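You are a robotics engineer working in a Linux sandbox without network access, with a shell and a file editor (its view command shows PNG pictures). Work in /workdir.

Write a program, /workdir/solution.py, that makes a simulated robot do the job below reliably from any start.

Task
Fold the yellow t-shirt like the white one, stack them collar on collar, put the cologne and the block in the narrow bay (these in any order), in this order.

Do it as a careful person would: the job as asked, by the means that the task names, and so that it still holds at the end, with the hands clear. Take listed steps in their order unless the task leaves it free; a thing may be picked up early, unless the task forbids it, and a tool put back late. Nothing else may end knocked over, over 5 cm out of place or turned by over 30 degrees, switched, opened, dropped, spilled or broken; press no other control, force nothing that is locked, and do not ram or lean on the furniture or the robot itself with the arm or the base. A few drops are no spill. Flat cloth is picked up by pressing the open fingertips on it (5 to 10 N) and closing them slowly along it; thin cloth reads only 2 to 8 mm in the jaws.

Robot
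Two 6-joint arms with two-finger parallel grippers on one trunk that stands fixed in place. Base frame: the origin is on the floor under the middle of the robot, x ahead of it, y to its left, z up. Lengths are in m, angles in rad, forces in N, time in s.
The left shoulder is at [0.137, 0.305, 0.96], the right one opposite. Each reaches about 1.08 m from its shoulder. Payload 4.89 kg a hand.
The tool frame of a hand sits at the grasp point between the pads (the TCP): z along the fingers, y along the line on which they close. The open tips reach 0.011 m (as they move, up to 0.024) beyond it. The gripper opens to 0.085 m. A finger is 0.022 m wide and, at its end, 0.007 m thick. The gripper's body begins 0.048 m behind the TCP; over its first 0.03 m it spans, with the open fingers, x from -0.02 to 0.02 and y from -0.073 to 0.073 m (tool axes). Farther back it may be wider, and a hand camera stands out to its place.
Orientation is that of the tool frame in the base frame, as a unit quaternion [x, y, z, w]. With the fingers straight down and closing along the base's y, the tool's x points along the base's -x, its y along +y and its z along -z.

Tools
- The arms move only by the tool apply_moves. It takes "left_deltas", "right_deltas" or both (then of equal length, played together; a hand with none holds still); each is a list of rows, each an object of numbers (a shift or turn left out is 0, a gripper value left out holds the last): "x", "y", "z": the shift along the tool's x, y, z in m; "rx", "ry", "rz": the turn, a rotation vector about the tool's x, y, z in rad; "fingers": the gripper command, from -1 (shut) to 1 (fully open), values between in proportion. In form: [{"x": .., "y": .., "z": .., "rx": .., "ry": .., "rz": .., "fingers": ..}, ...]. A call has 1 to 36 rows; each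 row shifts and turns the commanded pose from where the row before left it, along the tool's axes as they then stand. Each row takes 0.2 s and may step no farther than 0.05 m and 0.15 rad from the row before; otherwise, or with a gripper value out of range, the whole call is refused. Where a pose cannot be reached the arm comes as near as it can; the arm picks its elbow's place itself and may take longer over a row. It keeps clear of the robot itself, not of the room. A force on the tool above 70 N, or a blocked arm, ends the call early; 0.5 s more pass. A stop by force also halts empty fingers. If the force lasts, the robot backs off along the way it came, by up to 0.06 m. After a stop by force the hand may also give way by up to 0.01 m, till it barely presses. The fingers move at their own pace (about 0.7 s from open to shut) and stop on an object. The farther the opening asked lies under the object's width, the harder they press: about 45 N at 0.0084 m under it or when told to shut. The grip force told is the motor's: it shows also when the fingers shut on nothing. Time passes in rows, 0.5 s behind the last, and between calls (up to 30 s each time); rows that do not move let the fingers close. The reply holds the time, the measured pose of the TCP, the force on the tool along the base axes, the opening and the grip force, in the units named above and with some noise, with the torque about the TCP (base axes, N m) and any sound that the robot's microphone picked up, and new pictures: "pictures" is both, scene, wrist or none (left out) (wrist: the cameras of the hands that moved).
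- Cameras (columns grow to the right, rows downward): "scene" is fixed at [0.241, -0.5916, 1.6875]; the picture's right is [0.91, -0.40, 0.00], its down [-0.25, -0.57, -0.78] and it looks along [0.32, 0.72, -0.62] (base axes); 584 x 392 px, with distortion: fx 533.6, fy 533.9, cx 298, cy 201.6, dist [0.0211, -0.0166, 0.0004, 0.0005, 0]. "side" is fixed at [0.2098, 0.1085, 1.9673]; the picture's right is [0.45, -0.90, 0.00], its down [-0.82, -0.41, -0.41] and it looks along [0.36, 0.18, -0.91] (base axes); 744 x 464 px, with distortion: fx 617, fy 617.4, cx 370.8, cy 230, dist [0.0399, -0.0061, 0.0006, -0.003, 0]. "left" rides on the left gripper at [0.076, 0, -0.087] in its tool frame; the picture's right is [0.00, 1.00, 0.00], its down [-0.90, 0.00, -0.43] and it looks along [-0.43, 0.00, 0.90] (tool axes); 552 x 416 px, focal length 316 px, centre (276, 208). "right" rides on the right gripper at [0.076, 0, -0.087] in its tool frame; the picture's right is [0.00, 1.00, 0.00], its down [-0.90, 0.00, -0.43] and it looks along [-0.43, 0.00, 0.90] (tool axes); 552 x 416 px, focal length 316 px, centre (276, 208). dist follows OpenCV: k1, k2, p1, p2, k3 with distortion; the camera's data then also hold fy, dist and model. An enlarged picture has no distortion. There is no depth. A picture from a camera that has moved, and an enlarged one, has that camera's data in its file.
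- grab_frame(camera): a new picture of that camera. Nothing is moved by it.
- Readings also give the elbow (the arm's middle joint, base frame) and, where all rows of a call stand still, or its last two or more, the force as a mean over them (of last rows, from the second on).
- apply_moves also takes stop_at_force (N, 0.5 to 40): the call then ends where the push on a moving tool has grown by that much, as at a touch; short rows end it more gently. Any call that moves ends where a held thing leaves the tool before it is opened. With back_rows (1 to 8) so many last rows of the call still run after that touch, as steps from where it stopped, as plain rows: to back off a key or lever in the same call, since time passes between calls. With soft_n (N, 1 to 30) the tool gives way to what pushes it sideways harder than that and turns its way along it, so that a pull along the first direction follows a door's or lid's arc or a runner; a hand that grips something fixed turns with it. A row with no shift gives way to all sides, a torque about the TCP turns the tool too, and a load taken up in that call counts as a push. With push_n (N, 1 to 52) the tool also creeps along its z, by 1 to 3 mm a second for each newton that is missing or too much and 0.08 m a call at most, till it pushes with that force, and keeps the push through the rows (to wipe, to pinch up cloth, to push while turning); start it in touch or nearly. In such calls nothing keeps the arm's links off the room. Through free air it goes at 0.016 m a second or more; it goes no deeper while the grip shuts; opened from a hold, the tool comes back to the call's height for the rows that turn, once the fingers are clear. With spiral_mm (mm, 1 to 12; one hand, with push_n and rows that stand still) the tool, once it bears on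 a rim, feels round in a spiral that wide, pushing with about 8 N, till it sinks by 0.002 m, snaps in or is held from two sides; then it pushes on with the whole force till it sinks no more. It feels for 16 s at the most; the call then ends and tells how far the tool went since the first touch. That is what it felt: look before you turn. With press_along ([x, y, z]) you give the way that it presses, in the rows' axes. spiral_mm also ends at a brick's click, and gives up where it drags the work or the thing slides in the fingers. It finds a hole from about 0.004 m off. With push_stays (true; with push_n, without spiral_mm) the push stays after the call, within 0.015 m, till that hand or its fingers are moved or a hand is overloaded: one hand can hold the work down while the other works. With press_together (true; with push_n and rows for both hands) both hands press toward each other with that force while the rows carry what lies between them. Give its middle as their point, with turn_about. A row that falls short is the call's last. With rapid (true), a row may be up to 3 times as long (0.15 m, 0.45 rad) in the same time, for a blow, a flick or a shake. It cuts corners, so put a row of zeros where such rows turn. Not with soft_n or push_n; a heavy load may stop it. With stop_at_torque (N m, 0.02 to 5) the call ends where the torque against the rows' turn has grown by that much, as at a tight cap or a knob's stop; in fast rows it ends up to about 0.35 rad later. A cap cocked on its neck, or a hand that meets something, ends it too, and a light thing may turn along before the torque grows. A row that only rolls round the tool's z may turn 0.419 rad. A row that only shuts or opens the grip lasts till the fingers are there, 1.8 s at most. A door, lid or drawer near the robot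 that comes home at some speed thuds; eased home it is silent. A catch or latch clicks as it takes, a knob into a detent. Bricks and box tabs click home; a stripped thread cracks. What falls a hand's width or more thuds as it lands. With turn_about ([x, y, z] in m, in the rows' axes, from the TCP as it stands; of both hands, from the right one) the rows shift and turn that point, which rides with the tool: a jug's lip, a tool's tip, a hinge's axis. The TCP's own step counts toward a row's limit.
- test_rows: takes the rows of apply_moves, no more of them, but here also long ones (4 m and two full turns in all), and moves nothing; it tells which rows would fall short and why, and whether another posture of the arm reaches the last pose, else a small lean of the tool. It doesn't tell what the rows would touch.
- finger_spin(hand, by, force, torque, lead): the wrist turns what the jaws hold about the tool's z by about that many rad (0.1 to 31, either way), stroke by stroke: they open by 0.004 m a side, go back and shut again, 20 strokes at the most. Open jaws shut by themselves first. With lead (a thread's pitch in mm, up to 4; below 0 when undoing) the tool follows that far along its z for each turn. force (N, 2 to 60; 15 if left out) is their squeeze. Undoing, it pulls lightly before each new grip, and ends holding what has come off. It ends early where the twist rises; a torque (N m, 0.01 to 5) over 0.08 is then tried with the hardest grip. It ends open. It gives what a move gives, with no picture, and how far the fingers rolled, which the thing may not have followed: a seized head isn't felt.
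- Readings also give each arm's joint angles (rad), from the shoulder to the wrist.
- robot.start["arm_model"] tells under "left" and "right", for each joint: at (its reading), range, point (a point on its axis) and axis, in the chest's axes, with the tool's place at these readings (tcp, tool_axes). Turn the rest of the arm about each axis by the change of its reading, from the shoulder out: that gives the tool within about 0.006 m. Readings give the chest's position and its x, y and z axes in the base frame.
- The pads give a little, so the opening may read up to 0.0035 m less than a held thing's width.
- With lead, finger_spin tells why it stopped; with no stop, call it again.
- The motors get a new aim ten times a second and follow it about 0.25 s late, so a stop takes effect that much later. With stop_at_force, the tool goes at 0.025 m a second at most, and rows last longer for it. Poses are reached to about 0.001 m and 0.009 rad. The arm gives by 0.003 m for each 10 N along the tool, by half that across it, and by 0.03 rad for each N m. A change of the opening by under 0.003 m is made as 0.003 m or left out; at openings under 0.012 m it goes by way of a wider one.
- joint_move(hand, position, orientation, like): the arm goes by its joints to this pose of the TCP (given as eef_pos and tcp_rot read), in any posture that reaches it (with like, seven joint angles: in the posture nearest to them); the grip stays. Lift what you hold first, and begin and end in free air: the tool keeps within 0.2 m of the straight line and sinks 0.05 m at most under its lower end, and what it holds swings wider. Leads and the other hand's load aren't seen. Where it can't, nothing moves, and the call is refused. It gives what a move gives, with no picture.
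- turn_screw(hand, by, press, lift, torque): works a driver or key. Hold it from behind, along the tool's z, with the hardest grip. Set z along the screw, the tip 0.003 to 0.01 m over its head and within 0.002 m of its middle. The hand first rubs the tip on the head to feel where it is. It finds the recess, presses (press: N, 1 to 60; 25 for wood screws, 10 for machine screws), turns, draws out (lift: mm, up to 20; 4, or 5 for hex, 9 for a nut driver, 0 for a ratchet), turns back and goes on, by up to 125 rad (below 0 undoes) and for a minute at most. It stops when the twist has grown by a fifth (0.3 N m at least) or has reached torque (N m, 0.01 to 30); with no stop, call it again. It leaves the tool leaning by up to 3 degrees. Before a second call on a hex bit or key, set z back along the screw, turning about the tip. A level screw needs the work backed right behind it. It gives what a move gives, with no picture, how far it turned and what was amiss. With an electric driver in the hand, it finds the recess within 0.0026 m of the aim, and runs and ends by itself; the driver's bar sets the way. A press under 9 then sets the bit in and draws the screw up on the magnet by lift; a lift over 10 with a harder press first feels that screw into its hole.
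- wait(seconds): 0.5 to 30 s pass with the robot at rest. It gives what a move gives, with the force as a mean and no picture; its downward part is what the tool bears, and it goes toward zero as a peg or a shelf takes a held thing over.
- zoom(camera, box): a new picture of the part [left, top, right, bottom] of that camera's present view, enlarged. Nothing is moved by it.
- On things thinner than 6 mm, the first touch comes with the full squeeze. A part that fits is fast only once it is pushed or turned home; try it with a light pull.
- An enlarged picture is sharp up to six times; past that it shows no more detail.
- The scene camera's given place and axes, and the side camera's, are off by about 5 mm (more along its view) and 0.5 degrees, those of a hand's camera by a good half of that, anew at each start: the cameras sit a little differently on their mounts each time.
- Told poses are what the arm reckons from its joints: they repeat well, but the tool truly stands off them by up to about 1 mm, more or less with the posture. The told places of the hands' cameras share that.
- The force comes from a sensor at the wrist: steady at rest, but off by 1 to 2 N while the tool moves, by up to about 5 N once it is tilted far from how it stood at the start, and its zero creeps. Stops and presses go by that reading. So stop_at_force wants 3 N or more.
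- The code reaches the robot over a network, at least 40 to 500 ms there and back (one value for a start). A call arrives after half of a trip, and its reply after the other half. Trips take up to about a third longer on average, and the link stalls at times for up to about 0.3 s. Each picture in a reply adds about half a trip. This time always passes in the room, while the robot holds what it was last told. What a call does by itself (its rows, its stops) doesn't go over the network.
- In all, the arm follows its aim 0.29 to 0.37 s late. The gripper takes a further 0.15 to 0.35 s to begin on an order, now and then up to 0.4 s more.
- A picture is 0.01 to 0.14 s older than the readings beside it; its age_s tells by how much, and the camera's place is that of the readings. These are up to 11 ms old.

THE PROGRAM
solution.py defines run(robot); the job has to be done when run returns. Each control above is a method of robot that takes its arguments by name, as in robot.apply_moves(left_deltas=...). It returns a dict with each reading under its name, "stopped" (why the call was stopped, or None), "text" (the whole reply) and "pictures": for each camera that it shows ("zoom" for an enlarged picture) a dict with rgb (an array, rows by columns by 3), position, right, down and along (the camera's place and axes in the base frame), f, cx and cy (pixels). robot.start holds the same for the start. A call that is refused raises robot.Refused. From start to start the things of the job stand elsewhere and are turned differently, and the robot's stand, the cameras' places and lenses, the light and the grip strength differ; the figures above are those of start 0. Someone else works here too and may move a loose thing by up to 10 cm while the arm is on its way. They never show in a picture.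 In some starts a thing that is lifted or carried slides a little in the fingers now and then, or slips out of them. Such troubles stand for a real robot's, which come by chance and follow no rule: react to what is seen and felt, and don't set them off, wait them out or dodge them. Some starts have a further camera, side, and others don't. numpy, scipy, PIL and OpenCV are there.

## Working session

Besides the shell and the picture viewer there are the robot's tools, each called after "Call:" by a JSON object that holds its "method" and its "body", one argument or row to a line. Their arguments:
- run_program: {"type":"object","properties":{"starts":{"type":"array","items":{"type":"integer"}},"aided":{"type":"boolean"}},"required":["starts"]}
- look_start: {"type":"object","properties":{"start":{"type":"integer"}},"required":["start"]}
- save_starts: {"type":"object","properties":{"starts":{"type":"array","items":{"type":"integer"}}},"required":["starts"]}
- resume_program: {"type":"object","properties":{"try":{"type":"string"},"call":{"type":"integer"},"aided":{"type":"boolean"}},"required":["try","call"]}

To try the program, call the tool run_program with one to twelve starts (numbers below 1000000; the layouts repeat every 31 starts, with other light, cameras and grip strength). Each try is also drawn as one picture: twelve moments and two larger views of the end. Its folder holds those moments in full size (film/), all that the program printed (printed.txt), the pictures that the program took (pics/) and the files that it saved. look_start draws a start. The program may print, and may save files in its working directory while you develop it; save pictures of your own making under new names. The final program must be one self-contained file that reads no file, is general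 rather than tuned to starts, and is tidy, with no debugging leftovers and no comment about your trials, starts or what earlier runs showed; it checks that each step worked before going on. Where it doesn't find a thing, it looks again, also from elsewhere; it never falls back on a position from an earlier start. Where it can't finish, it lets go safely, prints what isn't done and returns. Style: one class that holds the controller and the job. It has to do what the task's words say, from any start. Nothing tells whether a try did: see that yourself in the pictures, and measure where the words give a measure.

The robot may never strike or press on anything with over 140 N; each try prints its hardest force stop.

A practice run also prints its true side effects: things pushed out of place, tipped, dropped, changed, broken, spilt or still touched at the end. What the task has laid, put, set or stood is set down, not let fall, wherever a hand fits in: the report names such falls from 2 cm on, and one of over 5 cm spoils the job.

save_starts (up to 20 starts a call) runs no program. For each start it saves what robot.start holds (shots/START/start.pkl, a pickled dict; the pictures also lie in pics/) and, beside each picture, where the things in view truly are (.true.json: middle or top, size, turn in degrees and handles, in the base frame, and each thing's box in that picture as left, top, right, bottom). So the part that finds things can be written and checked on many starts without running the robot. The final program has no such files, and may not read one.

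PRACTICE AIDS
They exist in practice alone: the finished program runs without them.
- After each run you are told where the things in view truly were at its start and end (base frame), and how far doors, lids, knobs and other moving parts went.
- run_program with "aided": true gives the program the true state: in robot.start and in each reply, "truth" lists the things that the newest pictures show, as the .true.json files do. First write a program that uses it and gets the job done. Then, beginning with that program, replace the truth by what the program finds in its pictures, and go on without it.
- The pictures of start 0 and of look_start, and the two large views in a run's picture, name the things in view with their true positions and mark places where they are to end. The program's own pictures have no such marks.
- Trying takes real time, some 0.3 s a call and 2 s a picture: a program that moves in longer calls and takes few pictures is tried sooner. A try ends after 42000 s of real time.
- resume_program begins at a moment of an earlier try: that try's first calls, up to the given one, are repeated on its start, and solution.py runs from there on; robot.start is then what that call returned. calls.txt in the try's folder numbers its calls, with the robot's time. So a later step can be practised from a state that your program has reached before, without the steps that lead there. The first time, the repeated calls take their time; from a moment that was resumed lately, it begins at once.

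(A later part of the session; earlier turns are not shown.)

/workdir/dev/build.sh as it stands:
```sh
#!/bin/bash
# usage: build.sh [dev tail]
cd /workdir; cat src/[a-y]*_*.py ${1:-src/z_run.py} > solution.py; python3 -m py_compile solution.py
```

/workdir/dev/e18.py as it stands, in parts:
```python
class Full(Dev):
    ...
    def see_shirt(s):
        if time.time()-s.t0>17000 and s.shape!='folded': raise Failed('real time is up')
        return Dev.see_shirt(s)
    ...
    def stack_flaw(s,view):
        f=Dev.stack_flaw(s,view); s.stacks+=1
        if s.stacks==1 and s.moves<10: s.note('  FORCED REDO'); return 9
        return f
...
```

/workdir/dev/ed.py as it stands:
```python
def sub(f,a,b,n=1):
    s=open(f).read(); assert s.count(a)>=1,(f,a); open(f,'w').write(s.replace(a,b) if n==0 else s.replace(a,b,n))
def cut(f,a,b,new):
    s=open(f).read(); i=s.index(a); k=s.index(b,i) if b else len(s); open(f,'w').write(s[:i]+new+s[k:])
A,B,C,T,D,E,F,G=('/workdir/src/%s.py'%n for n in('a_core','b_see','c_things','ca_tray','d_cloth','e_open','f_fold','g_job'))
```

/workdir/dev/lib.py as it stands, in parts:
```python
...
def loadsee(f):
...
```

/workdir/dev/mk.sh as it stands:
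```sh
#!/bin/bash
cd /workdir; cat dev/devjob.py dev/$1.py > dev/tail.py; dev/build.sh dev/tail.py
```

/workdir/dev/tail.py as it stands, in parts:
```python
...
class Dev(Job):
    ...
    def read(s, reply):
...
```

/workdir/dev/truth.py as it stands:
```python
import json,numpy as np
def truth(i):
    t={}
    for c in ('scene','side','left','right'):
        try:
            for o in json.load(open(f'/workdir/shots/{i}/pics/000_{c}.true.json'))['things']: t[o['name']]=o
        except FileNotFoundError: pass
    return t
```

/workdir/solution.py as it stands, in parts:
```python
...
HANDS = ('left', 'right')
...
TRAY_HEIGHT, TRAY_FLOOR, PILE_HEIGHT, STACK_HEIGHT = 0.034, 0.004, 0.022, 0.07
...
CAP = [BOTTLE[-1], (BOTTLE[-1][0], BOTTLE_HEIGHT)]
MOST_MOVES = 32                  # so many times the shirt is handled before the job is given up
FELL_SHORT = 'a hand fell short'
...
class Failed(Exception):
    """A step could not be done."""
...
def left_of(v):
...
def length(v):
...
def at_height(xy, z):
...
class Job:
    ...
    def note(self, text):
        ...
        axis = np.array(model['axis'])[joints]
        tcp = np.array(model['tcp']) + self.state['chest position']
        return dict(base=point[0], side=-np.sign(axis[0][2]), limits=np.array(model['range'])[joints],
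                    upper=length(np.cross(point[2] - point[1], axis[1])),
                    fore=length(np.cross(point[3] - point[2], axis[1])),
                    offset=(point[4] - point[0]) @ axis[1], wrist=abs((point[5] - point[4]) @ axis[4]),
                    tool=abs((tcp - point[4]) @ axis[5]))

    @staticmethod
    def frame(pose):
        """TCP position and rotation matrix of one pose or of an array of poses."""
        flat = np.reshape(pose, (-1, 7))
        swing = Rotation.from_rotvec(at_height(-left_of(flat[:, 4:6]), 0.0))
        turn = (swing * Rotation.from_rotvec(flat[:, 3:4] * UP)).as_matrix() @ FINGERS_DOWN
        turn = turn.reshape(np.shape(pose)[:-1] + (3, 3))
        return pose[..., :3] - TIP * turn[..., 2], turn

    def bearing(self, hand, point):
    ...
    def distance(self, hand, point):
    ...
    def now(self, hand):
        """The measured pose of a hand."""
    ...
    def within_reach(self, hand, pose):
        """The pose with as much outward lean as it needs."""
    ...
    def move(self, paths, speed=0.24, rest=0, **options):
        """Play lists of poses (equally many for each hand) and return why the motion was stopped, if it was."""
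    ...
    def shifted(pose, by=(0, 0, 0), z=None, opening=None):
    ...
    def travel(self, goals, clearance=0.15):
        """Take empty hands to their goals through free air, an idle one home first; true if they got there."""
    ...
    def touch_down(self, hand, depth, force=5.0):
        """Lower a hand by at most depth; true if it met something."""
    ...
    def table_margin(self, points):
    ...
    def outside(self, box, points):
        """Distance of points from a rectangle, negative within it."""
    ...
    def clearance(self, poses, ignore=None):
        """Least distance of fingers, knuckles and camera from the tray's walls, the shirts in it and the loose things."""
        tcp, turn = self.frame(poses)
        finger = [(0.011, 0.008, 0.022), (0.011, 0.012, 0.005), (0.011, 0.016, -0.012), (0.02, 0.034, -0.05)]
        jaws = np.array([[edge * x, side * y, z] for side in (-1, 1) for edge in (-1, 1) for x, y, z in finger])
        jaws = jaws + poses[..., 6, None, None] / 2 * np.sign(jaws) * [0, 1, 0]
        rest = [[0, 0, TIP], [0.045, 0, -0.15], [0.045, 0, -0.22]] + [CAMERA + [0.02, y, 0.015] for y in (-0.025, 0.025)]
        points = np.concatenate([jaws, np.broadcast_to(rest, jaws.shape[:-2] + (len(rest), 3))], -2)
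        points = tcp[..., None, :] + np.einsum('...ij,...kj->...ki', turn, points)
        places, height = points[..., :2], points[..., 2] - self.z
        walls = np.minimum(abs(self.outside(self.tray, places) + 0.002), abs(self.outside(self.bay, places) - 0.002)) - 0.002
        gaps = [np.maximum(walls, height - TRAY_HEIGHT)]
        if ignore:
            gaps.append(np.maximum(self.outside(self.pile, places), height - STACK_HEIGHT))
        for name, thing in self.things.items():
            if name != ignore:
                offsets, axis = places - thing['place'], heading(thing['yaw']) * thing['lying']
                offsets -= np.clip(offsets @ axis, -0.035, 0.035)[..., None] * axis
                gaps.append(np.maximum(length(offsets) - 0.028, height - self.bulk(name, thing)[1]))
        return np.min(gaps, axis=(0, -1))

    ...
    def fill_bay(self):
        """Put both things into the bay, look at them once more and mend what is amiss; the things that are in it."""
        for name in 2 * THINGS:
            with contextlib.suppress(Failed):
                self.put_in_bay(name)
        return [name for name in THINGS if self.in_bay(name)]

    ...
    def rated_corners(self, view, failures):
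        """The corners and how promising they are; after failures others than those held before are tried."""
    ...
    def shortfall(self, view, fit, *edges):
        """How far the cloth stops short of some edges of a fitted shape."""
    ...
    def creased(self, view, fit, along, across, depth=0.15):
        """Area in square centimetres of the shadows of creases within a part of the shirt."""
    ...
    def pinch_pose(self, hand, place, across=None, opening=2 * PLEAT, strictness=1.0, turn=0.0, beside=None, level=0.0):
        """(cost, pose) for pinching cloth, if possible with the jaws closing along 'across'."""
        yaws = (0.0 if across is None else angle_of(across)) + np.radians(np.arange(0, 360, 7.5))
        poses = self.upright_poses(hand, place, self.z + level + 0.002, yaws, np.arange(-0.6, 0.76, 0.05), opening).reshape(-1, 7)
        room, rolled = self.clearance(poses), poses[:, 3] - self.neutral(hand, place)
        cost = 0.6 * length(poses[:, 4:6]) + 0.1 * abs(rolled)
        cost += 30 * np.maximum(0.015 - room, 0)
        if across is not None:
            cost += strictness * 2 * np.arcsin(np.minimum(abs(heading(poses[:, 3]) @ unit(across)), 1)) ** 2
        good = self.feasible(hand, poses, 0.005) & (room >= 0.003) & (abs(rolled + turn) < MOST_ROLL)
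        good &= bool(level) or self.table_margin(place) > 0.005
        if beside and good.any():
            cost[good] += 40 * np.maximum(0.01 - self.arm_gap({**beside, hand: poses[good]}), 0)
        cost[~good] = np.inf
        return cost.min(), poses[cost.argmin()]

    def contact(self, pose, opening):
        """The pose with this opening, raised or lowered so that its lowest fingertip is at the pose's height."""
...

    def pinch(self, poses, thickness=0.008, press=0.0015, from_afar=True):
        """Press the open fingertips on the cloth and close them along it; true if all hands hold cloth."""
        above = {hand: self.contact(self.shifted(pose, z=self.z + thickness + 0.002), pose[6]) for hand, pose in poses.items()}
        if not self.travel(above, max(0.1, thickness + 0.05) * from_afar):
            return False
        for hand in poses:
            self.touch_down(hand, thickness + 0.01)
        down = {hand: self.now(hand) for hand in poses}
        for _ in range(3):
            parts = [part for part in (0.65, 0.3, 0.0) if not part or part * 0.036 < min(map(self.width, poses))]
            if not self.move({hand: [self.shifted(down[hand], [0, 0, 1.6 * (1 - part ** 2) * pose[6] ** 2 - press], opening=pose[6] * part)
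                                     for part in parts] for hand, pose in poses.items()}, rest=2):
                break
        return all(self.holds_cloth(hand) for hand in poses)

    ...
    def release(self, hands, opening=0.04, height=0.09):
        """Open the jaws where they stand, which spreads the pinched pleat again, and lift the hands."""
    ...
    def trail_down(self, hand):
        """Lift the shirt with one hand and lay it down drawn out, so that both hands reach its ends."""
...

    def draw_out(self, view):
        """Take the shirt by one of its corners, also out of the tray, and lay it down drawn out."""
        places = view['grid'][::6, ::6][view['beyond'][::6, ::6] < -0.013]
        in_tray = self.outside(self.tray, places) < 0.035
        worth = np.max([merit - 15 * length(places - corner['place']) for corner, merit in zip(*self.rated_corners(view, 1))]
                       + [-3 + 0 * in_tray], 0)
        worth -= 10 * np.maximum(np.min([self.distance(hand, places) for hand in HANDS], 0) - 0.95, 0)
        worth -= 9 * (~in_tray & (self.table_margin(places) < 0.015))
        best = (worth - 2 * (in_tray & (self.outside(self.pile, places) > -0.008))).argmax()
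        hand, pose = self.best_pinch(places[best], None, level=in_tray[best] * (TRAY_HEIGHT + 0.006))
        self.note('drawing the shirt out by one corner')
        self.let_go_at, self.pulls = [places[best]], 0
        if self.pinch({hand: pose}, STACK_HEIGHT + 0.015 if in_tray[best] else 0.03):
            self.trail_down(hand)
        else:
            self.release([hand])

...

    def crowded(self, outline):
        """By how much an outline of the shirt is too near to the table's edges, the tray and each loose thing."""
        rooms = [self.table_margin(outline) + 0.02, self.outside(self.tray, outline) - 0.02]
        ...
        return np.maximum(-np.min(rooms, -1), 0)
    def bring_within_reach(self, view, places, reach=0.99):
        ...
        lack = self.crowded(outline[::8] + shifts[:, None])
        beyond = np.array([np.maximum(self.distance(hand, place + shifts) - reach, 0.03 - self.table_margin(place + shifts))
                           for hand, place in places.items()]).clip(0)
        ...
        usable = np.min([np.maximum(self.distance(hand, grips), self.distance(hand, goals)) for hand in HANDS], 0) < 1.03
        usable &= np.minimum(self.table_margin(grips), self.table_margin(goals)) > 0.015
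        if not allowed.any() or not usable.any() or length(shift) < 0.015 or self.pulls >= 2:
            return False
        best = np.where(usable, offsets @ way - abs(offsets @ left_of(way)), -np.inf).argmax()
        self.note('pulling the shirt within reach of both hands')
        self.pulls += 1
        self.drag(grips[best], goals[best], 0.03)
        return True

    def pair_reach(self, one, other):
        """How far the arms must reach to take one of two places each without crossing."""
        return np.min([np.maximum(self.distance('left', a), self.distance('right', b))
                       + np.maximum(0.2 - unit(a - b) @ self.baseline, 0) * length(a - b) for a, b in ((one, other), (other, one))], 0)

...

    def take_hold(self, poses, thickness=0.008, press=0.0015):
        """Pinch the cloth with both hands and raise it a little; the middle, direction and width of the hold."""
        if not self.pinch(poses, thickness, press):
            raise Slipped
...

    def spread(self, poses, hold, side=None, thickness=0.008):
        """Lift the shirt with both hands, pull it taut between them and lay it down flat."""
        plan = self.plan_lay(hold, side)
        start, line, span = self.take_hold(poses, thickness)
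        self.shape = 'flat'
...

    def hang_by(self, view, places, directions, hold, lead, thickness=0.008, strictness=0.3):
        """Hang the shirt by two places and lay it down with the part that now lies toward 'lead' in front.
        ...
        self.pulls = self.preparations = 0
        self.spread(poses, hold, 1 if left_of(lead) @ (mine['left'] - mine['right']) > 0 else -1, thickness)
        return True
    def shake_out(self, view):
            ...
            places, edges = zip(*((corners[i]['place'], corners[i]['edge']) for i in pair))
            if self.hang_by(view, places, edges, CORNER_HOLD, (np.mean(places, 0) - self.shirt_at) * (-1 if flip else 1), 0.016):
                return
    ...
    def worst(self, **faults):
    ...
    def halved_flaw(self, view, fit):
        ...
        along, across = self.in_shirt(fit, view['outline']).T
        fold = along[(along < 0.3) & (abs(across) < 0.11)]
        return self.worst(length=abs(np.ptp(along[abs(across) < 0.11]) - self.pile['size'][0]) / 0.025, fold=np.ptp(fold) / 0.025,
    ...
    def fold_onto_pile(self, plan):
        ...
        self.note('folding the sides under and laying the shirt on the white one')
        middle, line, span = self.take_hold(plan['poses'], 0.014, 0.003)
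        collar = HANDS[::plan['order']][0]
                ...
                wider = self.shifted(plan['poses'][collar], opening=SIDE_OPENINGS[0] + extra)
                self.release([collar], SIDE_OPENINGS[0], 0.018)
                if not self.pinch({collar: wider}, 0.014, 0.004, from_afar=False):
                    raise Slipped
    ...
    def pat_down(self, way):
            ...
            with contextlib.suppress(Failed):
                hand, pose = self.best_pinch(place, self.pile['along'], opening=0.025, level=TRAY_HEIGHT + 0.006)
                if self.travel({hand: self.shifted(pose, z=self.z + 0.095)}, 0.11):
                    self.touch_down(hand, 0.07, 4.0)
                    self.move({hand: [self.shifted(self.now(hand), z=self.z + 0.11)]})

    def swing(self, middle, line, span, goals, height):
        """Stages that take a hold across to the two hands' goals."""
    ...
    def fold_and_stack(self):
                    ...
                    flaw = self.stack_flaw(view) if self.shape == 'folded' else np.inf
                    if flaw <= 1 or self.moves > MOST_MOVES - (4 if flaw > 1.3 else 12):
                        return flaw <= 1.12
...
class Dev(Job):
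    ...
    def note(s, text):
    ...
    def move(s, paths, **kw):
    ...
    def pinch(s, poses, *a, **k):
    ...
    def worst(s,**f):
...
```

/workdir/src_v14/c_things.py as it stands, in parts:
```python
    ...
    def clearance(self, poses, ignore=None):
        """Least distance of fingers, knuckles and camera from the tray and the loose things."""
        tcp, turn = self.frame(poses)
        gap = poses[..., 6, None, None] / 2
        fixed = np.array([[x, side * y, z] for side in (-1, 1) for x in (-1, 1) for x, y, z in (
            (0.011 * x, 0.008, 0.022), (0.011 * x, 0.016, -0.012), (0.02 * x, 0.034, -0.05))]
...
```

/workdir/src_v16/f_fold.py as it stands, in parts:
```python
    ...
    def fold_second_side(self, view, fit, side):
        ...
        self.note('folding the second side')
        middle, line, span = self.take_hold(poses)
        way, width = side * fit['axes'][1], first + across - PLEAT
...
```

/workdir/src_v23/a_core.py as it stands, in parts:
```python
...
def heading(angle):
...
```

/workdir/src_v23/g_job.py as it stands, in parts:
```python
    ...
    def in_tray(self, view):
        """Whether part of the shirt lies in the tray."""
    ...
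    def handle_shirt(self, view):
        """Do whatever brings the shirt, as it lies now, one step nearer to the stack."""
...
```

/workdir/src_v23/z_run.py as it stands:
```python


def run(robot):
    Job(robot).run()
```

```bash
cd /workdir && cp -r src src_v24 && cd dev && python3 - <<'EOF'
from ed import *
# clearance
sub(C,'''        """Least distance of fingers, knuckles and camera from the tray's walls, the shirts in it and the loose things."""''',
'''        """Least distance of fingers, knuckles and camera from the tray and the loose things.

        A hand that goes for one of these, which is then ignored, may reach into the tray between its walls and the shirts.
        """''')
sub(C,"for side in (-1, 1) for edge in (-1, 1) for x, y, z in finger]","for side in (-1, 1) for edge in np.linspace(-1, 1, 4) for x, y, z in finger]")
sub(C,'''        gaps = [np.maximum(walls, height - TRAY_HEIGHT)]
        if ignore:
            gaps.append(np.maximum(self.outside(self.pile, places), height - STACK_HEIGHT))
''','''        solids = [(walls, TRAY_HEIGHT), (self.outside(self.pile, places), STACK_HEIGHT)] if ignore else [(self.outside(self.tray, places), TRAY_HEIGHT)]
        gaps = [np.maximum(beside, height - top) for beside, top in solids]
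''')
sub(C,'''        walls = np.minimum(abs(self.outside(self.tray, places) + 0.002), abs(self.outside(self.bay, places) - 0.002)) - 0.002
        solids = [(walls, TRAY_HEIGHT), (self.outside(self.pile, places), STACK_HEIGHT)] if ignore else [(self.outside(self.tray, places), TRAY_HEIGHT)]
        gaps = [np.maximum(beside, height - top) for beside, top in solids]
''','''        beside, gaps = self.outside(self.tray, places), []
        if ignore:
            beside = np.minimum(abs(beside + 0.002), abs(self.outside(self.bay, places) - 0.002)) - 0.002
            gaps.append(np.maximum(self.outside(self.pile, places), height - STACK_HEIGHT))
        gaps.append(np.maximum(beside, height - TRAY_HEIGHT))
''')
# pinch
cut(D,"    def pinch(self, poses","        down = {hand: self.now(hand) for hand in poses}",'''    def pinch(self, poses, press=0.0015, height=TRAY_HEIGHT + 0.004, clearance=0.1):
        """Feel down from a height, press the open fingertips on the cloth and close them along it; true if all hands hold cloth."""
        above = {hand: self.contact(self.shifted(pose, z=self.z + height), pose[6]) for hand, pose in poses.items()}
        if not self.travel(above, clearance):
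            return False
        for hand in poses:
            self.touch_down(hand, height + 0.008)
''')
sub(D,"good &= bool(level) or self.table_margin(place) > 0.005","good &= bool(level) or self.table_margin(place) > 0.005")
cut(D,"    def draw_out(self, view):","    def crowded(self, outline):",'''    def pinch_room(self, places):
        """How far places lie within that part of the table on which cloth can be pinched."""
        return np.minimum(self.table_margin(places), self.outside(self.tray, places) - 0.025)

    def draw_out(self, view):
        """Take the shirt by one of its corners, also off the pile, and lay it down drawn out."""
        places = view['grid'][::6, ::6][view['beyond'][::6, ::6] < -0.013]
        on_pile = np.max([self.outside(self.pile, places) + 0.008, self.outside(self.tray, places) + 0.033,
                          0.033 - self.outside(self.bay, places)], 0) < 0
        worth = np.max([merit - 15 * length(places - corner['place']) for corner, merit in zip(*self.rated_corners(view, 1))]
                       + [np.full(len(places), -3.0)], 0)
        worth -= 10 * np.maximum(np.min([self.distance(hand, places) for hand in HANDS], 0) - 0.95, 0)
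        worth -= 9 * ~(on_pile | (self.pinch_room(places) > 0.015))
        for best in np.argsort(-worth)[::8]:
            hand, pose = self.best_pinch(places[best], None, level=on_pile[best] * (TRAY_HEIGHT + 0.006))
            if hand:
                break
        else:
            raise Failed('the shirt is out of reach')
        self.note('drawing the shirt out by one corner')
        self.let_go_at, self.pulls = [places[best]], 0
        if self.pinch({hand: pose}, **dict(height=STACK_HEIGHT + 0.017, clearance=0.135) if on_pile[best] else {}):
            self.trail_down(hand)
        else:
            self.release([hand])

    def best_pinch(self, place, across, also=(), **options):
        """(hand, pose) of the easier pinch at a place, by a hand that reaches the further places as well; no hand if none can."""
        plans = []
        for hand in HANDS:
            cost, pose = self.pinch_pose(hand, place, across, **options)
            cost += sum(10 * max(self.distance(hand, other) - 1.0, 0) for other in also) + self.distance(hand, place)
            plans.append((cost, hand, pose))
        cost, hand, pose = min(plans, key=lambda plan: plan[0])
        return hand if np.isfinite(cost) else None, pose

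    def drag(self, hand, pose, goal):
        """Pinch the cloth and pull it across the table to the goal."""
        if self.pinch({hand: pose}):
            shut = self.shifted(self.now(hand), opening=0.0)
            end = self.within_reach(hand, self.pose(hand, at_height(goal, self.z + 0.004), pose[3], opening=0.0))
            self.move({hand: [self.shifted(shut, z=self.z + 0.025), self.shifted(end, z=self.z + 0.025),
                              self.contact(end, 0.0)]}, speed=0.18)
            self.shirt_at = self.shirt_at + goal - pose[:2]
        self.release([hand])

''')
sub(D,"0.03 - self.table_margin(place + shifts))","0.03 - self.pinch_room(place + shifts))")
sub(D,"np.minimum(self.table_margin(grips), self.table_margin(goals)) > 0.015","np.minimum(self.pinch_room(grips), self.pinch_room(goals)) > 0.015")
cut(D,"        if not allowed.any() or not usable.any()","    def pair_reach",'''        best = np.where(usable, offsets @ way - abs(offsets @ left_of(way)), -np.inf).argmax()
        hand, pose = self.best_pinch(grips[best], left_of(way), [goals[best]], strictness=0.3)
        if not (allowed.any() and usable.any() and hand) or length(shift) < 0.015 or self.pulls >= 2:
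            return False
        self.note('pulling the shirt within reach of both hands')
        self.pulls += 1
        self.drag(hand, pose, goals[best])
        return True

''')
sub(D,"def take_hold(self, poses, thickness=0.008, press=0.0015):","def take_hold(self, poses, press=0.0015):")
sub(D,"self.pinch(poses, thickness, press)","self.pinch(poses, press)")
sub(D,'"""Pinch the cloth with both hands and raise it a little; the middle','"""Pinch the cloth with both hands; the middle')
sub(D,"def spread(self, poses, hold, side=None, thickness=0.008):","def spread(self, poses, hold, side):")
sub(D,"self.take_hold(poses, thickness)","self.take_hold(poses)")
sub(E,"hold, lead, thickness=0.008, strictness=0.3)","hold, lead, strictness=0.3)")
sub(E," > 0 else -1, thickness)"," > 0 else -1)")
sub(E,"(-1 if flip else 1), 0.016):","(-1 if flip else 1)):")
sub(F,"self.take_hold(plan['poses'], 0.014, 0.003)","self.take_hold(plan['poses'], 0.003)")
sub(F,"SIDE_OPENINGS[0], 0.018)","SIDE_OPENINGS[0], TRAY_HEIGHT)")
sub(F,"0.014, 0.004, from_afar=False)","0.004, clearance=0.0)")
cut(F,"            with contextlib.suppress(Failed):\n                hand, pose = self.best_pinch(place, self.pile","    def swing(",'''            hand, pose = self.best_pinch(place, self.pile['along'], opening=0.025, level=TRAY_HEIGHT + 0.006)
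            if hand and self.travel({hand: self.shifted(pose, z=self.z + 0.095)}, 0.11):
                self.touch_down(hand, 0.07, 4.0)
                self.move({hand: [self.shifted(self.now(hand), z=self.z + 0.11)]})

''')
cut(F,"        fold = along[(along < 0.3)","    @staticmethod\n    def lay_points",'''        fold, short = along[(along < 0.3) & (abs(across) < 0.11)], self.shortfall(view, fit, 'collar', 'shoulder')
        return self.worst(length=abs(np.ptp(along[abs(across) < 0.11]) - self.pile['size'][0]) / 0.025, fold=np.ptp(fold) / 0.025,
                          top=short / 0.03, hem=(0.013 - short) / 0.012, chest=self.creased(view, fit, (0.25, 0.355), 0.085) / 1.3,
                          shoulders=self.creased(view, fit, (0.25, 0.4), 0.13, 0.25) / 7.0)

''')
sub(A,"MOST_MOVES = 32 ","MOST_MOVES = 50 ")
sub(G,"(4 if flaw > 1.3 else 12)","(10 if flaw > 1.3 else 24)")
EOF
cd .. && grep -n "thickness" src/*.py; dev/build.sh; python3 -m pyflakes solution.py 2>&1 | head; cd dev; sed -i 's/j.drag=lambda p,q,\*a,\*\*k: out.append(.DRAG %.2f.%length(q-p))/j.drag=lambda h,p,q: out.append("DRAG %.2f"%length(q-p[:2]))/' t_pull2.py; python3 t_pull2.py runs/021_start17/see02 runs/021_start27/see09 runs/021_start9/see02 runs/022_start33/see02 runs/022_start36/see03 runs/022_start40/see02 runs/022_start48/see03 runs/023_start63/see10 runs/023_start63/see21 runs/023_start70/see10 runs/023_start70/see13 runs/023_start70/see20 runs/023_start70/see21 runs/023_start72/see02 runs/023_start75/see03 runs/023_start81/see03 runs/023_start84/see03 runs/023_start85/see03 runs/027_start135/see04 runs/027_start139/see16 runs/025_start1009/see01
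```

```text
python3.13: No module named pyflakes
runs/021_start17/see02 flat ['pulling the shirt within reach of both h', 'DRAG 0.09'] 0.3s
runs/021_start27/see09 flat ['pulling the shirt within reach of both h', 'DRAG 0.13'] 0.3s
runs/021_start9/see02 flat ['pulling the shirt within reach of both h', 'DRAG 0.11'] 0.3s
runs/022_start33/see02 flat ['pulling the shirt within reach of both h', 'DRAG 0.14'] 0.5s
runs/022_start36/see03 flat ['pulling the shirt within reach of both h', 'DRAG 0.10'] 0.3s
runs/022_start40/see02 flat ['pulling the shirt within reach of both h', 'DRAG 0.11'] 0.3s
runs/022_start48/see03 flat ['pulling the shirt within reach of both h', 'DRAG 0.09'] 0.3s
runs/023_start63/see10 flat ['pulling the shirt within reach of both h', 'DRAG 0.13'] 0.3s
runs/023_start63/see21 flat ['pulling the shirt within reach of both h', 'DRAG 0.08'] 0.3s
runs/023_start70/see10 flat ['pulling the shirt within reach of both h', 'DRAG 0.11'] 0.3s
runs/023_start70/see13 flat ['pulling the shirt within reach of both h', 'DRAG 0.14'] 0.3s
runs/023_start70/see20 flat ['pulling the shirt within reach of both h', 'DRAG 0.11'] 0.3s
runs/023_start70/see21 flat ['pulling the shirt within reach of both h', 'DRAG 0.10'] 0.3s
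runs/023_start72/see02 flat ['pulling the shirt within reach of both h', 'DRAG 0.09'] 0.3s
runs/023_start75/see03 flat ['pulling the shirt within reach of both h', 'DRAG 0.10'] 0.4s
runs/023_start81/see03 flat ['pulling the shirt within reach of both h', 'DRAG 0.09'] 0.4s
runs/023_start84/see03 flat ['pulling the shirt within reach of both h', 'DRAG 0.09'] 0.4s
runs/023_start85/see03 flat ['pulling the shirt within reach of both h', 'DRAG 0.10'] 0.4s
runs/027_start135/see04 flat ['hanging the shirt by its corners', 'spread'] 0.5s
runs/027_start139/see16 flat ['pulling the shirt within reach of both h', 'DRAG 0.09'] 0.3s
runs/025_start1009/see01 flat ['hanging the shirt by its hem', 'spread'] 0.6s
```

```bash
cd /workdir/dev && cat > t_reg.py <<'EOF'
from lib import *
import re,collections
tot=collections.Counter()
for R in sorted(sum([glob.glob('/workdir/runs/%s_*'%a) for a in sys.argv[1:]],[])):
    L=open(R+'/log.txt').read().split('\n')
    for f in sorted(glob.glob(R+'/see*.pkl'))[1:]:
        j,v,d=loadsee(f); j.shirt_outline=v['outline'][::4]
        for k in('shape','holds','moves','tray_home','tray_aside','tray_drawn'): setattr(j,k,d[k])
        out=[]; gaps=[]
        j.note=lambda t:out.append(t) if 'worst' not in t else None
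        def pinch(poses,*a,**k):
            for p in poses.values():
                tips=p[:2]+np.array([[a,b] for a in(-.011,0,.011) for b in np.linspace(-1,1,9)*(p[6]/2+.008)])@np.array([heading(p[3]),left_of(heading(p[3]))])
                gaps.append(min(abs(j.outside(j.tray,tips)+.002).min(),abs(j.outside(j.bay,tips)-.002).min())-.002)
            raise Slipped
        j.pinch=pinch; j.find_tray=lambda *a,**k:None
        j.slide_tray=lambda *a,**k:out.append('sliding the tray')
        j.park_things=lambda *a,**k:out.append('moving')
        try: j.draw_out(v) if j.shape=='folded' or j.in_tray(v) else j.handle_shirt(v)
        except Slipped: pass
        except Failed as e: out.append('FAILED %s'%e)
        i=[k for k,l in enumerate(L) if f[-9:-4] in l][0]; was=next((l[11:].strip() for l in L[i+1:] if l[11:13].strip() and not l[11:].startswith('  ')),'')
        tot[out[0] if out else None]+=1
        if (j.shape!='folded' and (not out or out[0]!=was) and not (was=='sliding the tray' and j.shape=='flat')) or min(gaps,default=1)<0.008 or 'FAILED' in str(out): print(f[14:],j.shape,'| was',was[:40],'| now',out,np.array(gaps),flush=True)
print(tot)
EOF
timeout 570 python3 t_reg.py 026 027
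```

```text
026_start126/see08.pkl halved | was folding the sides under and laying the s | now ['hanging the shirt by its corners'] [0.178 0.112]
027_start131/see05.pkl halved | was sliding the tray | now ['pulling the shirt within reach of both hands'] [0.422]
027_start131/see06.pkl halved | was folding the sides under and laying the s | now ['pulling the shirt within reach of both hands'] [0.275]
027_start131/see18.pkl halved | was sliding the tray | now ['hanging the shirt by its corners'] [0.422 0.64 ]
027_start131/see19.pkl halved | was folding the sides under and laying the s | now ['hanging the shirt by its corners'] [0.093 0.31 ]
027_start131/see34.pkl halved | was not done: fold the yellow t-shirt neatly | now ['hanging the shirt by its corners'] [0.479 0.506]
027_start133/see10.pkl flat | was pulling the shirt within reach of both h | now ['hanging the shirt by its corners'] [0.18  0.392]
027_start135/see04.pkl flat | was hanging the shirt by its corners | now ['hanging the shirt by its corners'] [0.004 0.381]
027_start135/see18.pkl halved | was folding the sides under and laying the s | now ['hanging the shirt by its corners'] [0.14  0.396]
027_start139/see12.pkl halved | was sliding the tray | now ['hanging the shirt by its corners'] [0.048 0.184]
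027_start139/see13.pkl halved | was folding the sides under and laying the s | now ['hanging the shirt by its corners'] [0.034 0.188]
027_start139/see15.pkl flat | was hanging the shirt by its corners | now ['pulling the shirt within reach of both hands'] [0.098]
027_start139/see16.pkl flat | was hanging the shirt by its corners | now ['pulling the shirt within reach of both hands'] [0.094]
027_start139/see23.pkl halved | was giving up: the tray with the white t-shi | now ['folding the sides under and laying the shirt on the white one'] [0.086 0.192]
027_start141/see13.pkl halved | was sliding the tray | now ['hanging the shirt by its corners'] [0.455 0.259]
027_start141/see14.pkl halved | was folding the sides under and laying the s | now ['hanging the shirt by its corners'] [0.21  0.032]
027_start143/see20.pkl halved | was folding the sides under and laying the s | now ['sliding the tray'] []
027_start146/see06.pkl halved | was sliding the tray | now ['hanging the shirt by its corners'] [0.347 0.496]
027_start146/see07.pkl halved | was folding the sides under and laying the s | now ['hanging the shirt by its corners'] [0.084 0.17 ]
027_start151/see07.pkl flat | was hanging the shirt by its corners | now ['pulling the shirt within reach of both hands'] [0.136]
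Counter({'hanging the shirt by its corners': 95, 'hanging the shirt by its shoulders': 59, 'drawing the shirt out by one corner': 38, 'hanging the shirt by its middle': 37, 'pulling the shirt within reach of both hands': 33, 'hanging the shirt by its hem': 30, 'folding the sides under and laying the shirt on the white one': 25, 'sliding the tray': 12})
```

```bash
cd /workdir && sed -i 's/s.stacks==1 and s.moves<10/s.stacks==1 and s.moves<14/; s/time.time()-s.t0>17000/time.time()-s.t0>20000/' dev/e18.py && dev/mk.sh e18
```

```text
(no output)
```

Call:
{"method": "run_program", "body": {
  "starts": [131,135,139,156,158,159,163,165,169,171,173,179],
  "aided": true
}}

```text
start 131: the program ran to its end; ended at 1036 s after 391 calls; force stops 0; side effects: none; picture: runs/028_start131/film.png
truly, at the start (base frame, m): yellow t-shirt middle [0.812, 0.408, 0.766], its own corners (two of the hem, then the upper outer ends) [[0.831, 0.409, 0.741], [0.777, 0.448, 0.741], [0.743, 0.473, 0.745], [0.902, 0.366, 0.741]], the middle of its top edge [0.767, 0.514, 0.741], 24% lying open; cologne middle [0.958, 0.132, 0.785], turned -160.0 degrees; narrow bay top [0.362, 0.603, 0.744], turned 43.0 degrees; block middle [0.849, 0.252, 0.76], turned 152.0 degrees; toy car middle [0.615, -0.559, 0.831], turned -126.0 degrees; box lid middle [0.459, -0.714, 0.897], turned -135.0 degrees; gift box middle [0.459, -0.714, 0.848], turned -135.0 degrees; folded white t-shirt middle [0.491, 0.725, 0.754], turned -47.0 degrees; teal gift tray middle [0.464, 0.699, 0.757], turned -47.0 degrees; ball of jute twine middle [0.771, -0.403, 0.837], turned -117.0 degrees
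truly, at the end (base frame, m): yellow t-shirt middle [0.497, 0.703, 0.777], its own corners (two of the hem, then the upper outer ends) [[0.577, 0.772, 0.766], [0.57, 0.738, 0.77], [0.502, 0.714, 0.785], [0.547, 0.685, 0.766]], the middle of its top edge [0.58, 0.767, 0.777], 28% lying open; cologne middle [0.396, 0.564, 0.789], turned -75.0 degrees; narrow bay top [0.364, 0.603, 0.744], turned 43.0 degrees; block middle [0.333, 0.642, 0.764], turned 43.0 degrees; toy car middle [0.615, -0.559, 0.831], turned -126.0 degrees; box lid middle [0.459, -0.714, 0.897], turned -135.0 degrees; gift box middle [0.459, -0.714, 0.848], turned -135.0 degrees; ball of jute twine middle [0.771, -0.403, 0.837], turned -117.0 degrees; teal gift tray middle [0.466, 0.699, 0.757], turned -47.0 degrees; folded white t-shirt middle [0.501, 0.71, 0.754], turned -52.0 degrees

start 135: the program ran to its end; ended at 1189 s after 414 calls; force stops 0; side effects: none; picture: runs/028_start135/film.png
truly, at the start (base frame, m): yellow t-shirt middle [0.842, -0.241, 0.766], its own corners (two of the hem, then the upper outer ends) [[0.861, -0.239, 0.741], [0.806, -0.202, 0.741], [0.771, -0.178, 0.745], [0.933, -0.279, 0.741]], the middle of its top edge [0.793, -0.137, 0.741], 24% lying open; cologne middle [0.953, -0.435, 0.785], turned 93.0 degrees; narrow bay top [0.584, -0.085, 0.744], turned 55.0 degrees; block middle [1.069, -0.543, 0.76], turned -117.0 degrees; teal gift tray middle [0.664, 0.03, 0.757], turned -35.0 degrees; folded white t-shirt middle [0.685, 0.061, 0.754], turned -35.0 degrees
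truly, at the end (base frame, m): yellow t-shirt middle [0.676, 0.043, 0.776], its own corners (two of the hem, then the upper outer ends) [[0.722, 0.134, 0.769], [0.737, 0.092, 0.766], [0.656, 0.081, 0.766], [0.692, 0.037, 0.776]], the middle of its top edge [0.735, 0.148, 0.773], 28% lying open; cologne middle [0.537, -0.059, 0.789], turned 154.0 degrees; narrow bay top [0.581, -0.087, 0.744], turned 55.0 degrees; block middle [0.618, -0.115, 0.764], turned -125.0 degrees

start 139: the program ran to its end; ended at 997 s after 360 calls; force stops 0; side effects: none; picture: runs/028_start139/film.png
truly, at the start (base frame, m): yellow t-shirt middle [0.822, -0.236, 0.766], its own corners (two of the hem, then the upper outer ends) [[0.841, -0.24, 0.741], [0.8, -0.188, 0.741], [0.773, -0.155, 0.745], [0.897, -0.3, 0.741]], the middle of its top edge [0.807, -0.122, 0.741], 24% lying open; cologne middle [0.714, -0.401, 0.785], turned -139.0 degrees; narrow bay top [0.809, 0.116, 0.744], turned 6.0 degrees; block middle [0.95, -0.442, 0.76], turned -77.0 degrees
truly, at the end (base frame, m): yellow t-shirt middle [0.983, 0.123, 0.776], its own corners (two of the hem, then the upper outer ends) [[1.097, 0.191, 0.76], [1.066, 0.147, 0.766], [0.993, 0.143, 0.782], [1.016, 0.091, 0.766]], the middle of its top edge [1.086, 0.115, 0.775], 28% lying open; cologne middle [0.81, 0.056, 0.789], turned -118.0 degrees; narrow bay top [0.807, 0.111, 0.744], turned 6.0 degrees; block middle [0.803, 0.157, 0.764], turned -84.0 degrees

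start 156: the program ran to its end; ended at 1250 s after 406 calls; force stops 0; side effects: none; picture: runs/028_start156/film.png
truly, at the start (base frame, m): yellow t-shirt middle [0.727, 0.442, 0.766], its own corners (two of the hem, then the upper outer ends) [[0.744, 0.45, 0.741], [0.68, 0.468, 0.741], [0.639, 0.478, 0.745], [0.826, 0.436, 0.741]], the middle of its top edge [0.647, 0.525, 0.741], 24% lying open; cologne middle [0.762, 0.131, 0.785], turned -74.0 degrees; narrow bay top [0.327, 0.565, 0.744], turned 47.0 degrees; block middle [0.852, 0.305, 0.76], turned 10.0 degrees; teal gift tray middle [0.423, 0.667, 0.757], turned -43.0 degrees; folded white t-shirt middle [0.448, 0.695, 0.754], turned -43.0 degrees
truly, at the end (base frame, m): yellow t-shirt middle [0.437, 0.68, 0.778], its own corners (two of the hem, then the upper outer ends) [[0.471, 0.755, 0.772], [0.518, 0.719, 0.766], [0.43, 0.73, 0.766], [0.449, 0.693, 0.788]], the middle of its top edge [0.503, 0.763, 0.766], 27% lying open; cologne middle [0.36, 0.525, 0.789], turned -26.0 degrees; narrow bay top [0.328, 0.562, 0.744], turned 46.0 degrees; block middle [0.29, 0.593, 0.764], turned 46.0 degrees; toy car middle [0.544, -0.559, 0.831], turned -126.0 degrees; box lid middle [0.389, -0.714, 0.897], turned -135.0 degrees; ball of jute twine middle [0.7, -0.403, 0.837], turned -117.0 degrees; gift box middle [0.389, -0.714, 0.848], turned -135.0 degrees; teal gift tray middle [0.425, 0.662, 0.757], turned -44.0 degrees; folded white t-shirt middle [0.45, 0.689, 0.754], turned -43.0 degrees

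start 158: the program ran to its end; ended at 1133 s after 426 calls; force stops 0; side effects: none; picture: runs/028_start158/film.png
truly, at the start (base frame, m): yellow t-shirt middle [0.656, 0.36, 0.766], its own corners (two of the hem, then the upper outer ends) [[0.675, 0.364, 0.741], [0.615, 0.394, 0.741], [0.577, 0.413, 0.745], [0.751, 0.334, 0.741]], the middle of its top edge [0.594, 0.457, 0.741], 24% lying open; cologne middle [0.712, 0.202, 0.785], turned 88.0 degrees; narrow bay top [0.32, 0.626, 0.744], turned 39.0 degrees; block middle [0.86, 0.076, 0.76], turned 57.0 degrees; teal gift tray middle [0.429, 0.713, 0.757], turned -51.0 degrees; toy car middle [0.58, -0.594, 0.831], turned -126.0 degrees; folded white t-shirt middle [0.458, 0.737, 0.754], turned -51.0 degrees; box lid middle [0.424, -0.75, 0.897], turned -135.0 degrees; ball of jute twine middle [0.735, -0.439, 0.837], turned -117.0 degrees; gift box middle [0.424, -0.75, 0.848], turned -135.0 degrees
truly, at the end (base frame, m): yellow t-shirt middle [0.446, 0.719, 0.777], its own corners (two of the hem, then the upper outer ends) [[0.507, 0.803, 0.766], [0.528, 0.767, 0.766], [0.451, 0.762, 0.766], [0.487, 0.71, 0.775]], the middle of its top edge [0.534, 0.774, 0.779], 27% lying open; cologne middle [0.338, 0.593, 0.789], turned 128.0 degrees; narrow bay top [0.313, 0.629, 0.744], turned 39.0 degrees; block middle [0.276, 0.67, 0.764], turned -51.0 degrees; toy car middle [0.58, -0.594, 0.831], turned -126.0 degrees; box lid middle [0.424, -0.75, 0.897], turned -135.0 degrees; ball of jute twine middle [0.735, -0.439, 0.837], turned -117.0 degrees; gift box middle [0.424, -0.75, 0.848], turned -135.0 degrees; teal gift tray middle [0.422, 0.716, 0.757], turned -51.0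 degrees; folded white t-shirt middle [0.455, 0.72, 0.754], turned -57.0 degrees

start 159: the program ran to its end; ended at 874 s after 263 calls; force stops 0; side effects: none; picture: runs/028_start159/film.png
truly, at the start (base frame, m): yellow t-shirt middle [0.735, -0.361, 0.766], its own corners (two of the hem, then the upper outer ends) [[0.753, -0.366, 0.741], [0.713, -0.312, 0.741], [0.688, -0.279, 0.745], [0.808, -0.427, 0.741]], the middle of its top edge [0.722, -0.247, 0.741], 24% lying open; cologne middle [0.953, -0.48, 0.785], turned 9.0 degrees; narrow bay top [0.639, 0.096, 0.744], turned -4.0 degrees; block middle [0.678, -0.736, 0.76], turned -150.0 degrees; teal gift tray middle [0.779, 0.087, 0.757], turned -94.0 degrees; folded white t-shirt middle [0.817, 0.085, 0.754], turned -94.0 degrees
truly, at the end (base frame, m): yellow t-shirt middle [0.814, 0.084, 0.777], its own corners (two of the hem, then the upper outer ends) [[0.903, 0.106, 0.769], [0.901, 0.086, 0.766], [0.845, 0.128, 0.766], [0.835, 0.04, 0.778]], the middle of its top edge [0.917, 0.089, 0.771], 27% lying open; cologne middle [0.642, 0.149, 0.789], turned 20.0 degrees; narrow bay top [0.639, 0.096, 0.744], turned -4.0 degrees; block middle [0.642, 0.05, 0.764], turned -94.0 degrees

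start 163: the program ran to its end; ended at 746 s after 300 calls; force stops 0; side effects: none; picture: runs/028_start163/film.png
truly, at the start (base frame, m): yellow t-shirt middle [0.721, 0.463, 0.766], its own corners (two of the hem, then the upper outer ends) [[0.74, 0.467, 0.741], [0.68, 0.498, 0.741], [0.643, 0.517, 0.745], [0.816, 0.436, 0.741]], the middle of its top edge [0.66, 0.56, 0.741], 24% lying open; cologne middle [0.811, 0.172, 0.785], turned -75.0 degrees; narrow bay top [0.354, 0.591, 0.744], turned 54.0 degrees; block middle [0.906, 0.237, 0.76], turned -178.0 degrees; teal gift tray middle [0.437, 0.704, 0.757], turned -36.0 degrees; folded white t-shirt middle [0.459, 0.734, 0.754], turned -36.0 degrees
truly, at the end (base frame, m): yellow t-shirt middle [0.461, 0.708, 0.777], its own corners (two of the hem, then the upper outer ends) [[0.516, 0.774, 0.773], [0.555, 0.762, 0.766], [0.437, 0.755, 0.766], [0.491, 0.706, 0.778]], the middle of its top edge [0.526, 0.794, 0.771], 26% lying open; cologne middle [0.315, 0.623, 0.789], turned -3.0 degrees; narrow bay top [0.355, 0.592, 0.744], turned 53.0 degrees; block middle [0.411, 0.552, 0.764], turned -126.0 degrees; toy car middle [0.544, -0.559, 0.831], turned -126.0 degrees; box lid middle [0.389, -0.714, 0.897], turned -135.0 degrees; ball of jute twine middle [0.7, -0.403, 0.837], turned -117.0 degrees; gift box middle [0.389, -0.714, 0.848], turned -135.0 degrees; teal gift tray middle [0.438, 0.704, 0.757], turned -37.0 degrees; folded white t-shirt middle [0.472, 0.718, 0.754], turned -41.0 degrees

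start 165: the program ran to its end; ended at 933 s after 367 calls; force stops 0; side effects: none; picture: runs/028_start165/film.png
truly, at the start (base frame, m): yellow t-shirt middle [0.81, 0.45, 0.766], its own corners (two of the hem, then the upper outer ends) [[0.828, 0.456, 0.741], [0.765, 0.478, 0.741], [0.725, 0.492, 0.745], [0.908, 0.436, 0.741]], the middle of its top edge [0.736, 0.537, 0.741], 24% lying open; cologne middle [0.864, 0.328, 0.785], turned -13.0 degrees; narrow bay top [0.501, 0.581, 0.744], turned 60.0 degrees; block middle [0.97, 0.199, 0.76], turned 83.0 degrees; toy car middle [0.615, -0.559, 0.831], turned -126.0 degrees; box lid middle [0.459, -0.714, 0.897], turned -135.0 degrees; gift box middle [0.459, -0.714, 0.848], turned -135.0 degrees; ball of jute twine middle [0.771, -0.403, 0.837], turned -117.0 degrees; teal gift tray middle [0.571, 0.702, 0.757], turned -30.0 degrees
truly, at the end (base frame, m): yellow t-shirt middle [0.584, 0.731, 0.778], its own corners (two of the hem, then the upper outer ends) [[0.592, 0.841, 0.766], [0.634, 0.779, 0.781], [0.579, 0.752, 0.777], [0.631, 0.749, 0.766]], the middle of its top edge [0.643, 0.818, 0.77], 28% lying open; cologne middle [0.45, 0.601, 0.789], turned -54.0 degrees; narrow bay top [0.499, 0.577, 0.744], turned 59.0 degrees; block middle [0.539, 0.552, 0.764], turned 149.0 degrees; toy car middle [0.615, -0.559, 0.831], turned -126.0 degrees; box lid middle [0.459, -0.714, 0.897], turned -135.0 degrees; gift box middle [0.459, -0.714, 0.848], turned -135.0 degrees; ball of jute twine middle [0.771, -0.403, 0.837], turned -117.0 degrees; teal gift tray middle [0.57, 0.697, 0.757], turned -31.0 degrees

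start 169: the program ran to its end; ended at 1953 s after 670 calls; force stops 0; side effects: none; picture: runs/028_start169/film.png
truly, at the start (base frame, m): yellow t-shirt middle [0.81, 0.436, 0.766], its own corners (two of the hem, then the upper outer ends) [[0.827, 0.445, 0.741], [0.761, 0.458, 0.741], [0.72, 0.465, 0.745], [0.909, 0.436, 0.741]], the middle of its top edge [0.724, 0.512, 0.741], 24% lying open; cologne middle [0.786, 0.181, 0.785], turned -117.0 degrees; narrow bay top [0.453, 0.518, 0.744], turned 50.0 degrees; block middle [0.963, 0.098, 0.76], turned 171.0 degrees; toy car middle [0.651, -0.594, 0.831], turned -126.0 degrees; box lid middle [0.495, -0.75, 0.897], turned -135.0 degrees; gift box middle [0.495, -0.75, 0.848], turned -135.0 degrees; teal gift tray middle [0.543, 0.626, 0.757], turned -40.0 degrees; folded white t-shirt middle [0.567, 0.655, 0.754], turned -40.0 degrees; ball of jute twine middle [0.806, -0.438, 0.837], turned -117.0 degrees
truly, at the end (base frame, m): yellow t-shirt middle [0.564, 0.639, 0.777], its own corners (two of the hem, then the upper outer ends) [[0.624, 0.729, 0.769], [0.658, 0.688, 0.766], [0.555, 0.658, 0.773], [0.578, 0.618, 0.787]], the middle of its top edge [0.622, 0.728, 0.777], 27% lying open; cologne middle [0.412, 0.554, 0.789], turned -76.0 degrees; narrow bay top [0.454, 0.517, 0.744], turned 49.0 degrees; block middle [0.489, 0.489, 0.764], turned -130.0 degrees; toy car middle [0.651, -0.594, 0.831], turned -126.0 degrees; box lid middle [0.495, -0.75, 0.897], turned -135.0 degrees; teal gift tray middle [0.546, 0.623, 0.757], turned -41.0 degrees; gift box middle [0.495, -0.75, 0.848], turned -135.0 degrees; folded white t-shirt middle [0.578, 0.64, 0.754], turned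 -44.0 degrees

start 171: the program ran to its end; ended at 1248 s after 427 calls; force stops 0; side effects: none; picture: runs/028_start171/film.png
truly, at the start (base frame, m): yellow t-shirt middle [0.813, -0.336, 0.766], its own corners (two of the hem, then the upper outer ends) [[0.831, -0.343, 0.741], [0.797, -0.285, 0.741], [0.775, -0.249, 0.745], [0.879, -0.409, 0.741]], the middle of its top edge [0.813, -0.221, 0.741], 24% lying open; cologne middle [0.781, -0.472, 0.785], turned 14.0 degrees; narrow bay top [0.72, 0.093, 0.744], turned 5.0 degrees; block middle [0.701, -0.556, 0.76], turned -151.0 degrees; teal gift tray middle [0.859, 0.106, 0.757], turned -85.0 degrees; folded white t-shirt middle [0.897, 0.109, 0.754], turned -85.0 degrees
truly, at the end (base frame, m): yellow t-shirt middle [0.901, 0.101, 0.776], its own corners (two of the hem, then the upper outer ends) [[1.0, 0.123, 0.766], [1.002, 0.095, 0.766], [0.918, 0.107, 0.782], [0.935, 0.06, 0.766]], the middle of its top edge [1.009, 0.101, 0.782], 28% lying open; cologne middle [0.726, 0.139, 0.789], turned 103.0 degrees; narrow bay top [0.723, 0.091, 0.744], turned 4.0 degrees; block middle [0.736, 0.02, 0.764], turned -86.0 degrees
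solution.py:581: RuntimeWarning: invalid value encountered in log
  logs = np.log(cv2.GaussianBlur(rgb, (0, 0), 1.0) + 4)

start 173: the program ran to its end; ended at 1160 s after 395 calls; force stops 0; side effects: none; picture: runs/028_start173/film.png
truly, at the start (base frame, m): yellow t-shirt middle [0.712, 0.462, 0.766], its own corners (two of the hem, then the upper outer ends) [[0.725, 0.476, 0.741], [0.659, 0.468, 0.741], [0.617, 0.462, 0.745], [0.806, 0.494, 0.741]], the middle of its top edge [0.607, 0.508, 0.741], 24% lying open; cologne middle [0.932, 0.168, 0.785], turned -143.0 degrees; narrow bay top [0.444, 0.615, 0.744], turned 63.0 degrees; block middle [0.788, 0.115, 0.76], turned -137.0 degrees; toy car middle [0.58, -0.594, 0.831], turned -126.0 degrees; teal gift tray middle [0.507, 0.74, 0.757], turned -27.0 degrees; ball of jute twine middle [0.735, -0.439, 0.837], turned -117.0 degrees; folded white t-shirt middle [0.524, 0.774, 0.754], turned -27.0 degrees; box lid middle [0.424, -0.75, 0.897], turned -135.0 degrees; gift box middle [0.424, -0.75, 0.848], turned -135.0 degrees
truly, at the end (base frame, m): yellow t-shirt middle [0.536, 0.756, 0.776], its own corners (two of the hem, then the upper outer ends) [[0.56, 0.859, 0.766], [0.59, 0.826, 0.774], [0.532, 0.781, 0.781], [0.585, 0.753, 0.766]], the middle of its top edge [0.6, 0.847, 0.771], 27% lying open; cologne middle [0.404, 0.639, 0.789], turned -73.0 degrees; narrow bay top [0.447, 0.615, 0.744], turned 64.0 degrees; block middle [0.494, 0.595, 0.764], turned -116.0 degrees; toy car middle [0.58, -0.594, 0.831], turned -126.0 degrees; box lid middle [0.424, -0.75, 0.897], turned -135.0 degrees; ball of jute twine middle [0.735, -0.439, 0.837], turned -117.0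 degrees; gift box middle [0.424, -0.75, 0.848], turned -135.0 degrees

start 179: the program ran to its end; ended at 1016 s after 344 calls; force stops 0; side effects: none; picture: runs/028_start179/film.png
truly, at the start (base frame, m): yellow t-shirt middle [0.897, -0.222, 0.766], its own corners (two of the hem, then the upper outer ends) [[0.916, -0.221, 0.741], [0.862, -0.181, 0.741], [0.828, -0.157, 0.745], [0.986, -0.264, 0.741]], the middle of its top edge [0.851, -0.116, 0.741], 24% lying open; cologne middle [0.74, -0.45, 0.785], turned -38.0 degrees; narrow bay top [0.717, 0.095, 0.744], turned 8.0 degrees; block middle [0.823, -0.579, 0.76], turned 61.0 degrees; teal gift tray middle [0.855, 0.114, 0.757], turned -82.0 degrees; folded white t-shirt middle [0.893, 0.12, 0.754], turned -82.0 degrees
truly, at the end (base frame, m): yellow t-shirt middle [0.882, 0.119, 0.776], its own corners (two of the hem, then the upper outer ends) [[0.985, 0.153, 0.767], [0.958, 0.123, 0.766], [0.901, 0.177, 0.766], [0.916, 0.114, 0.774]], the middle of its top edge [0.989, 0.124, 0.766], 27% lying open; cologne middle [0.715, 0.149, 0.789], turned -8.0 degrees; narrow bay top [0.719, 0.096, 0.744], turned 8.0 degrees; block middle [0.729, 0.05, 0.764], turned 98.0 degrees
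```

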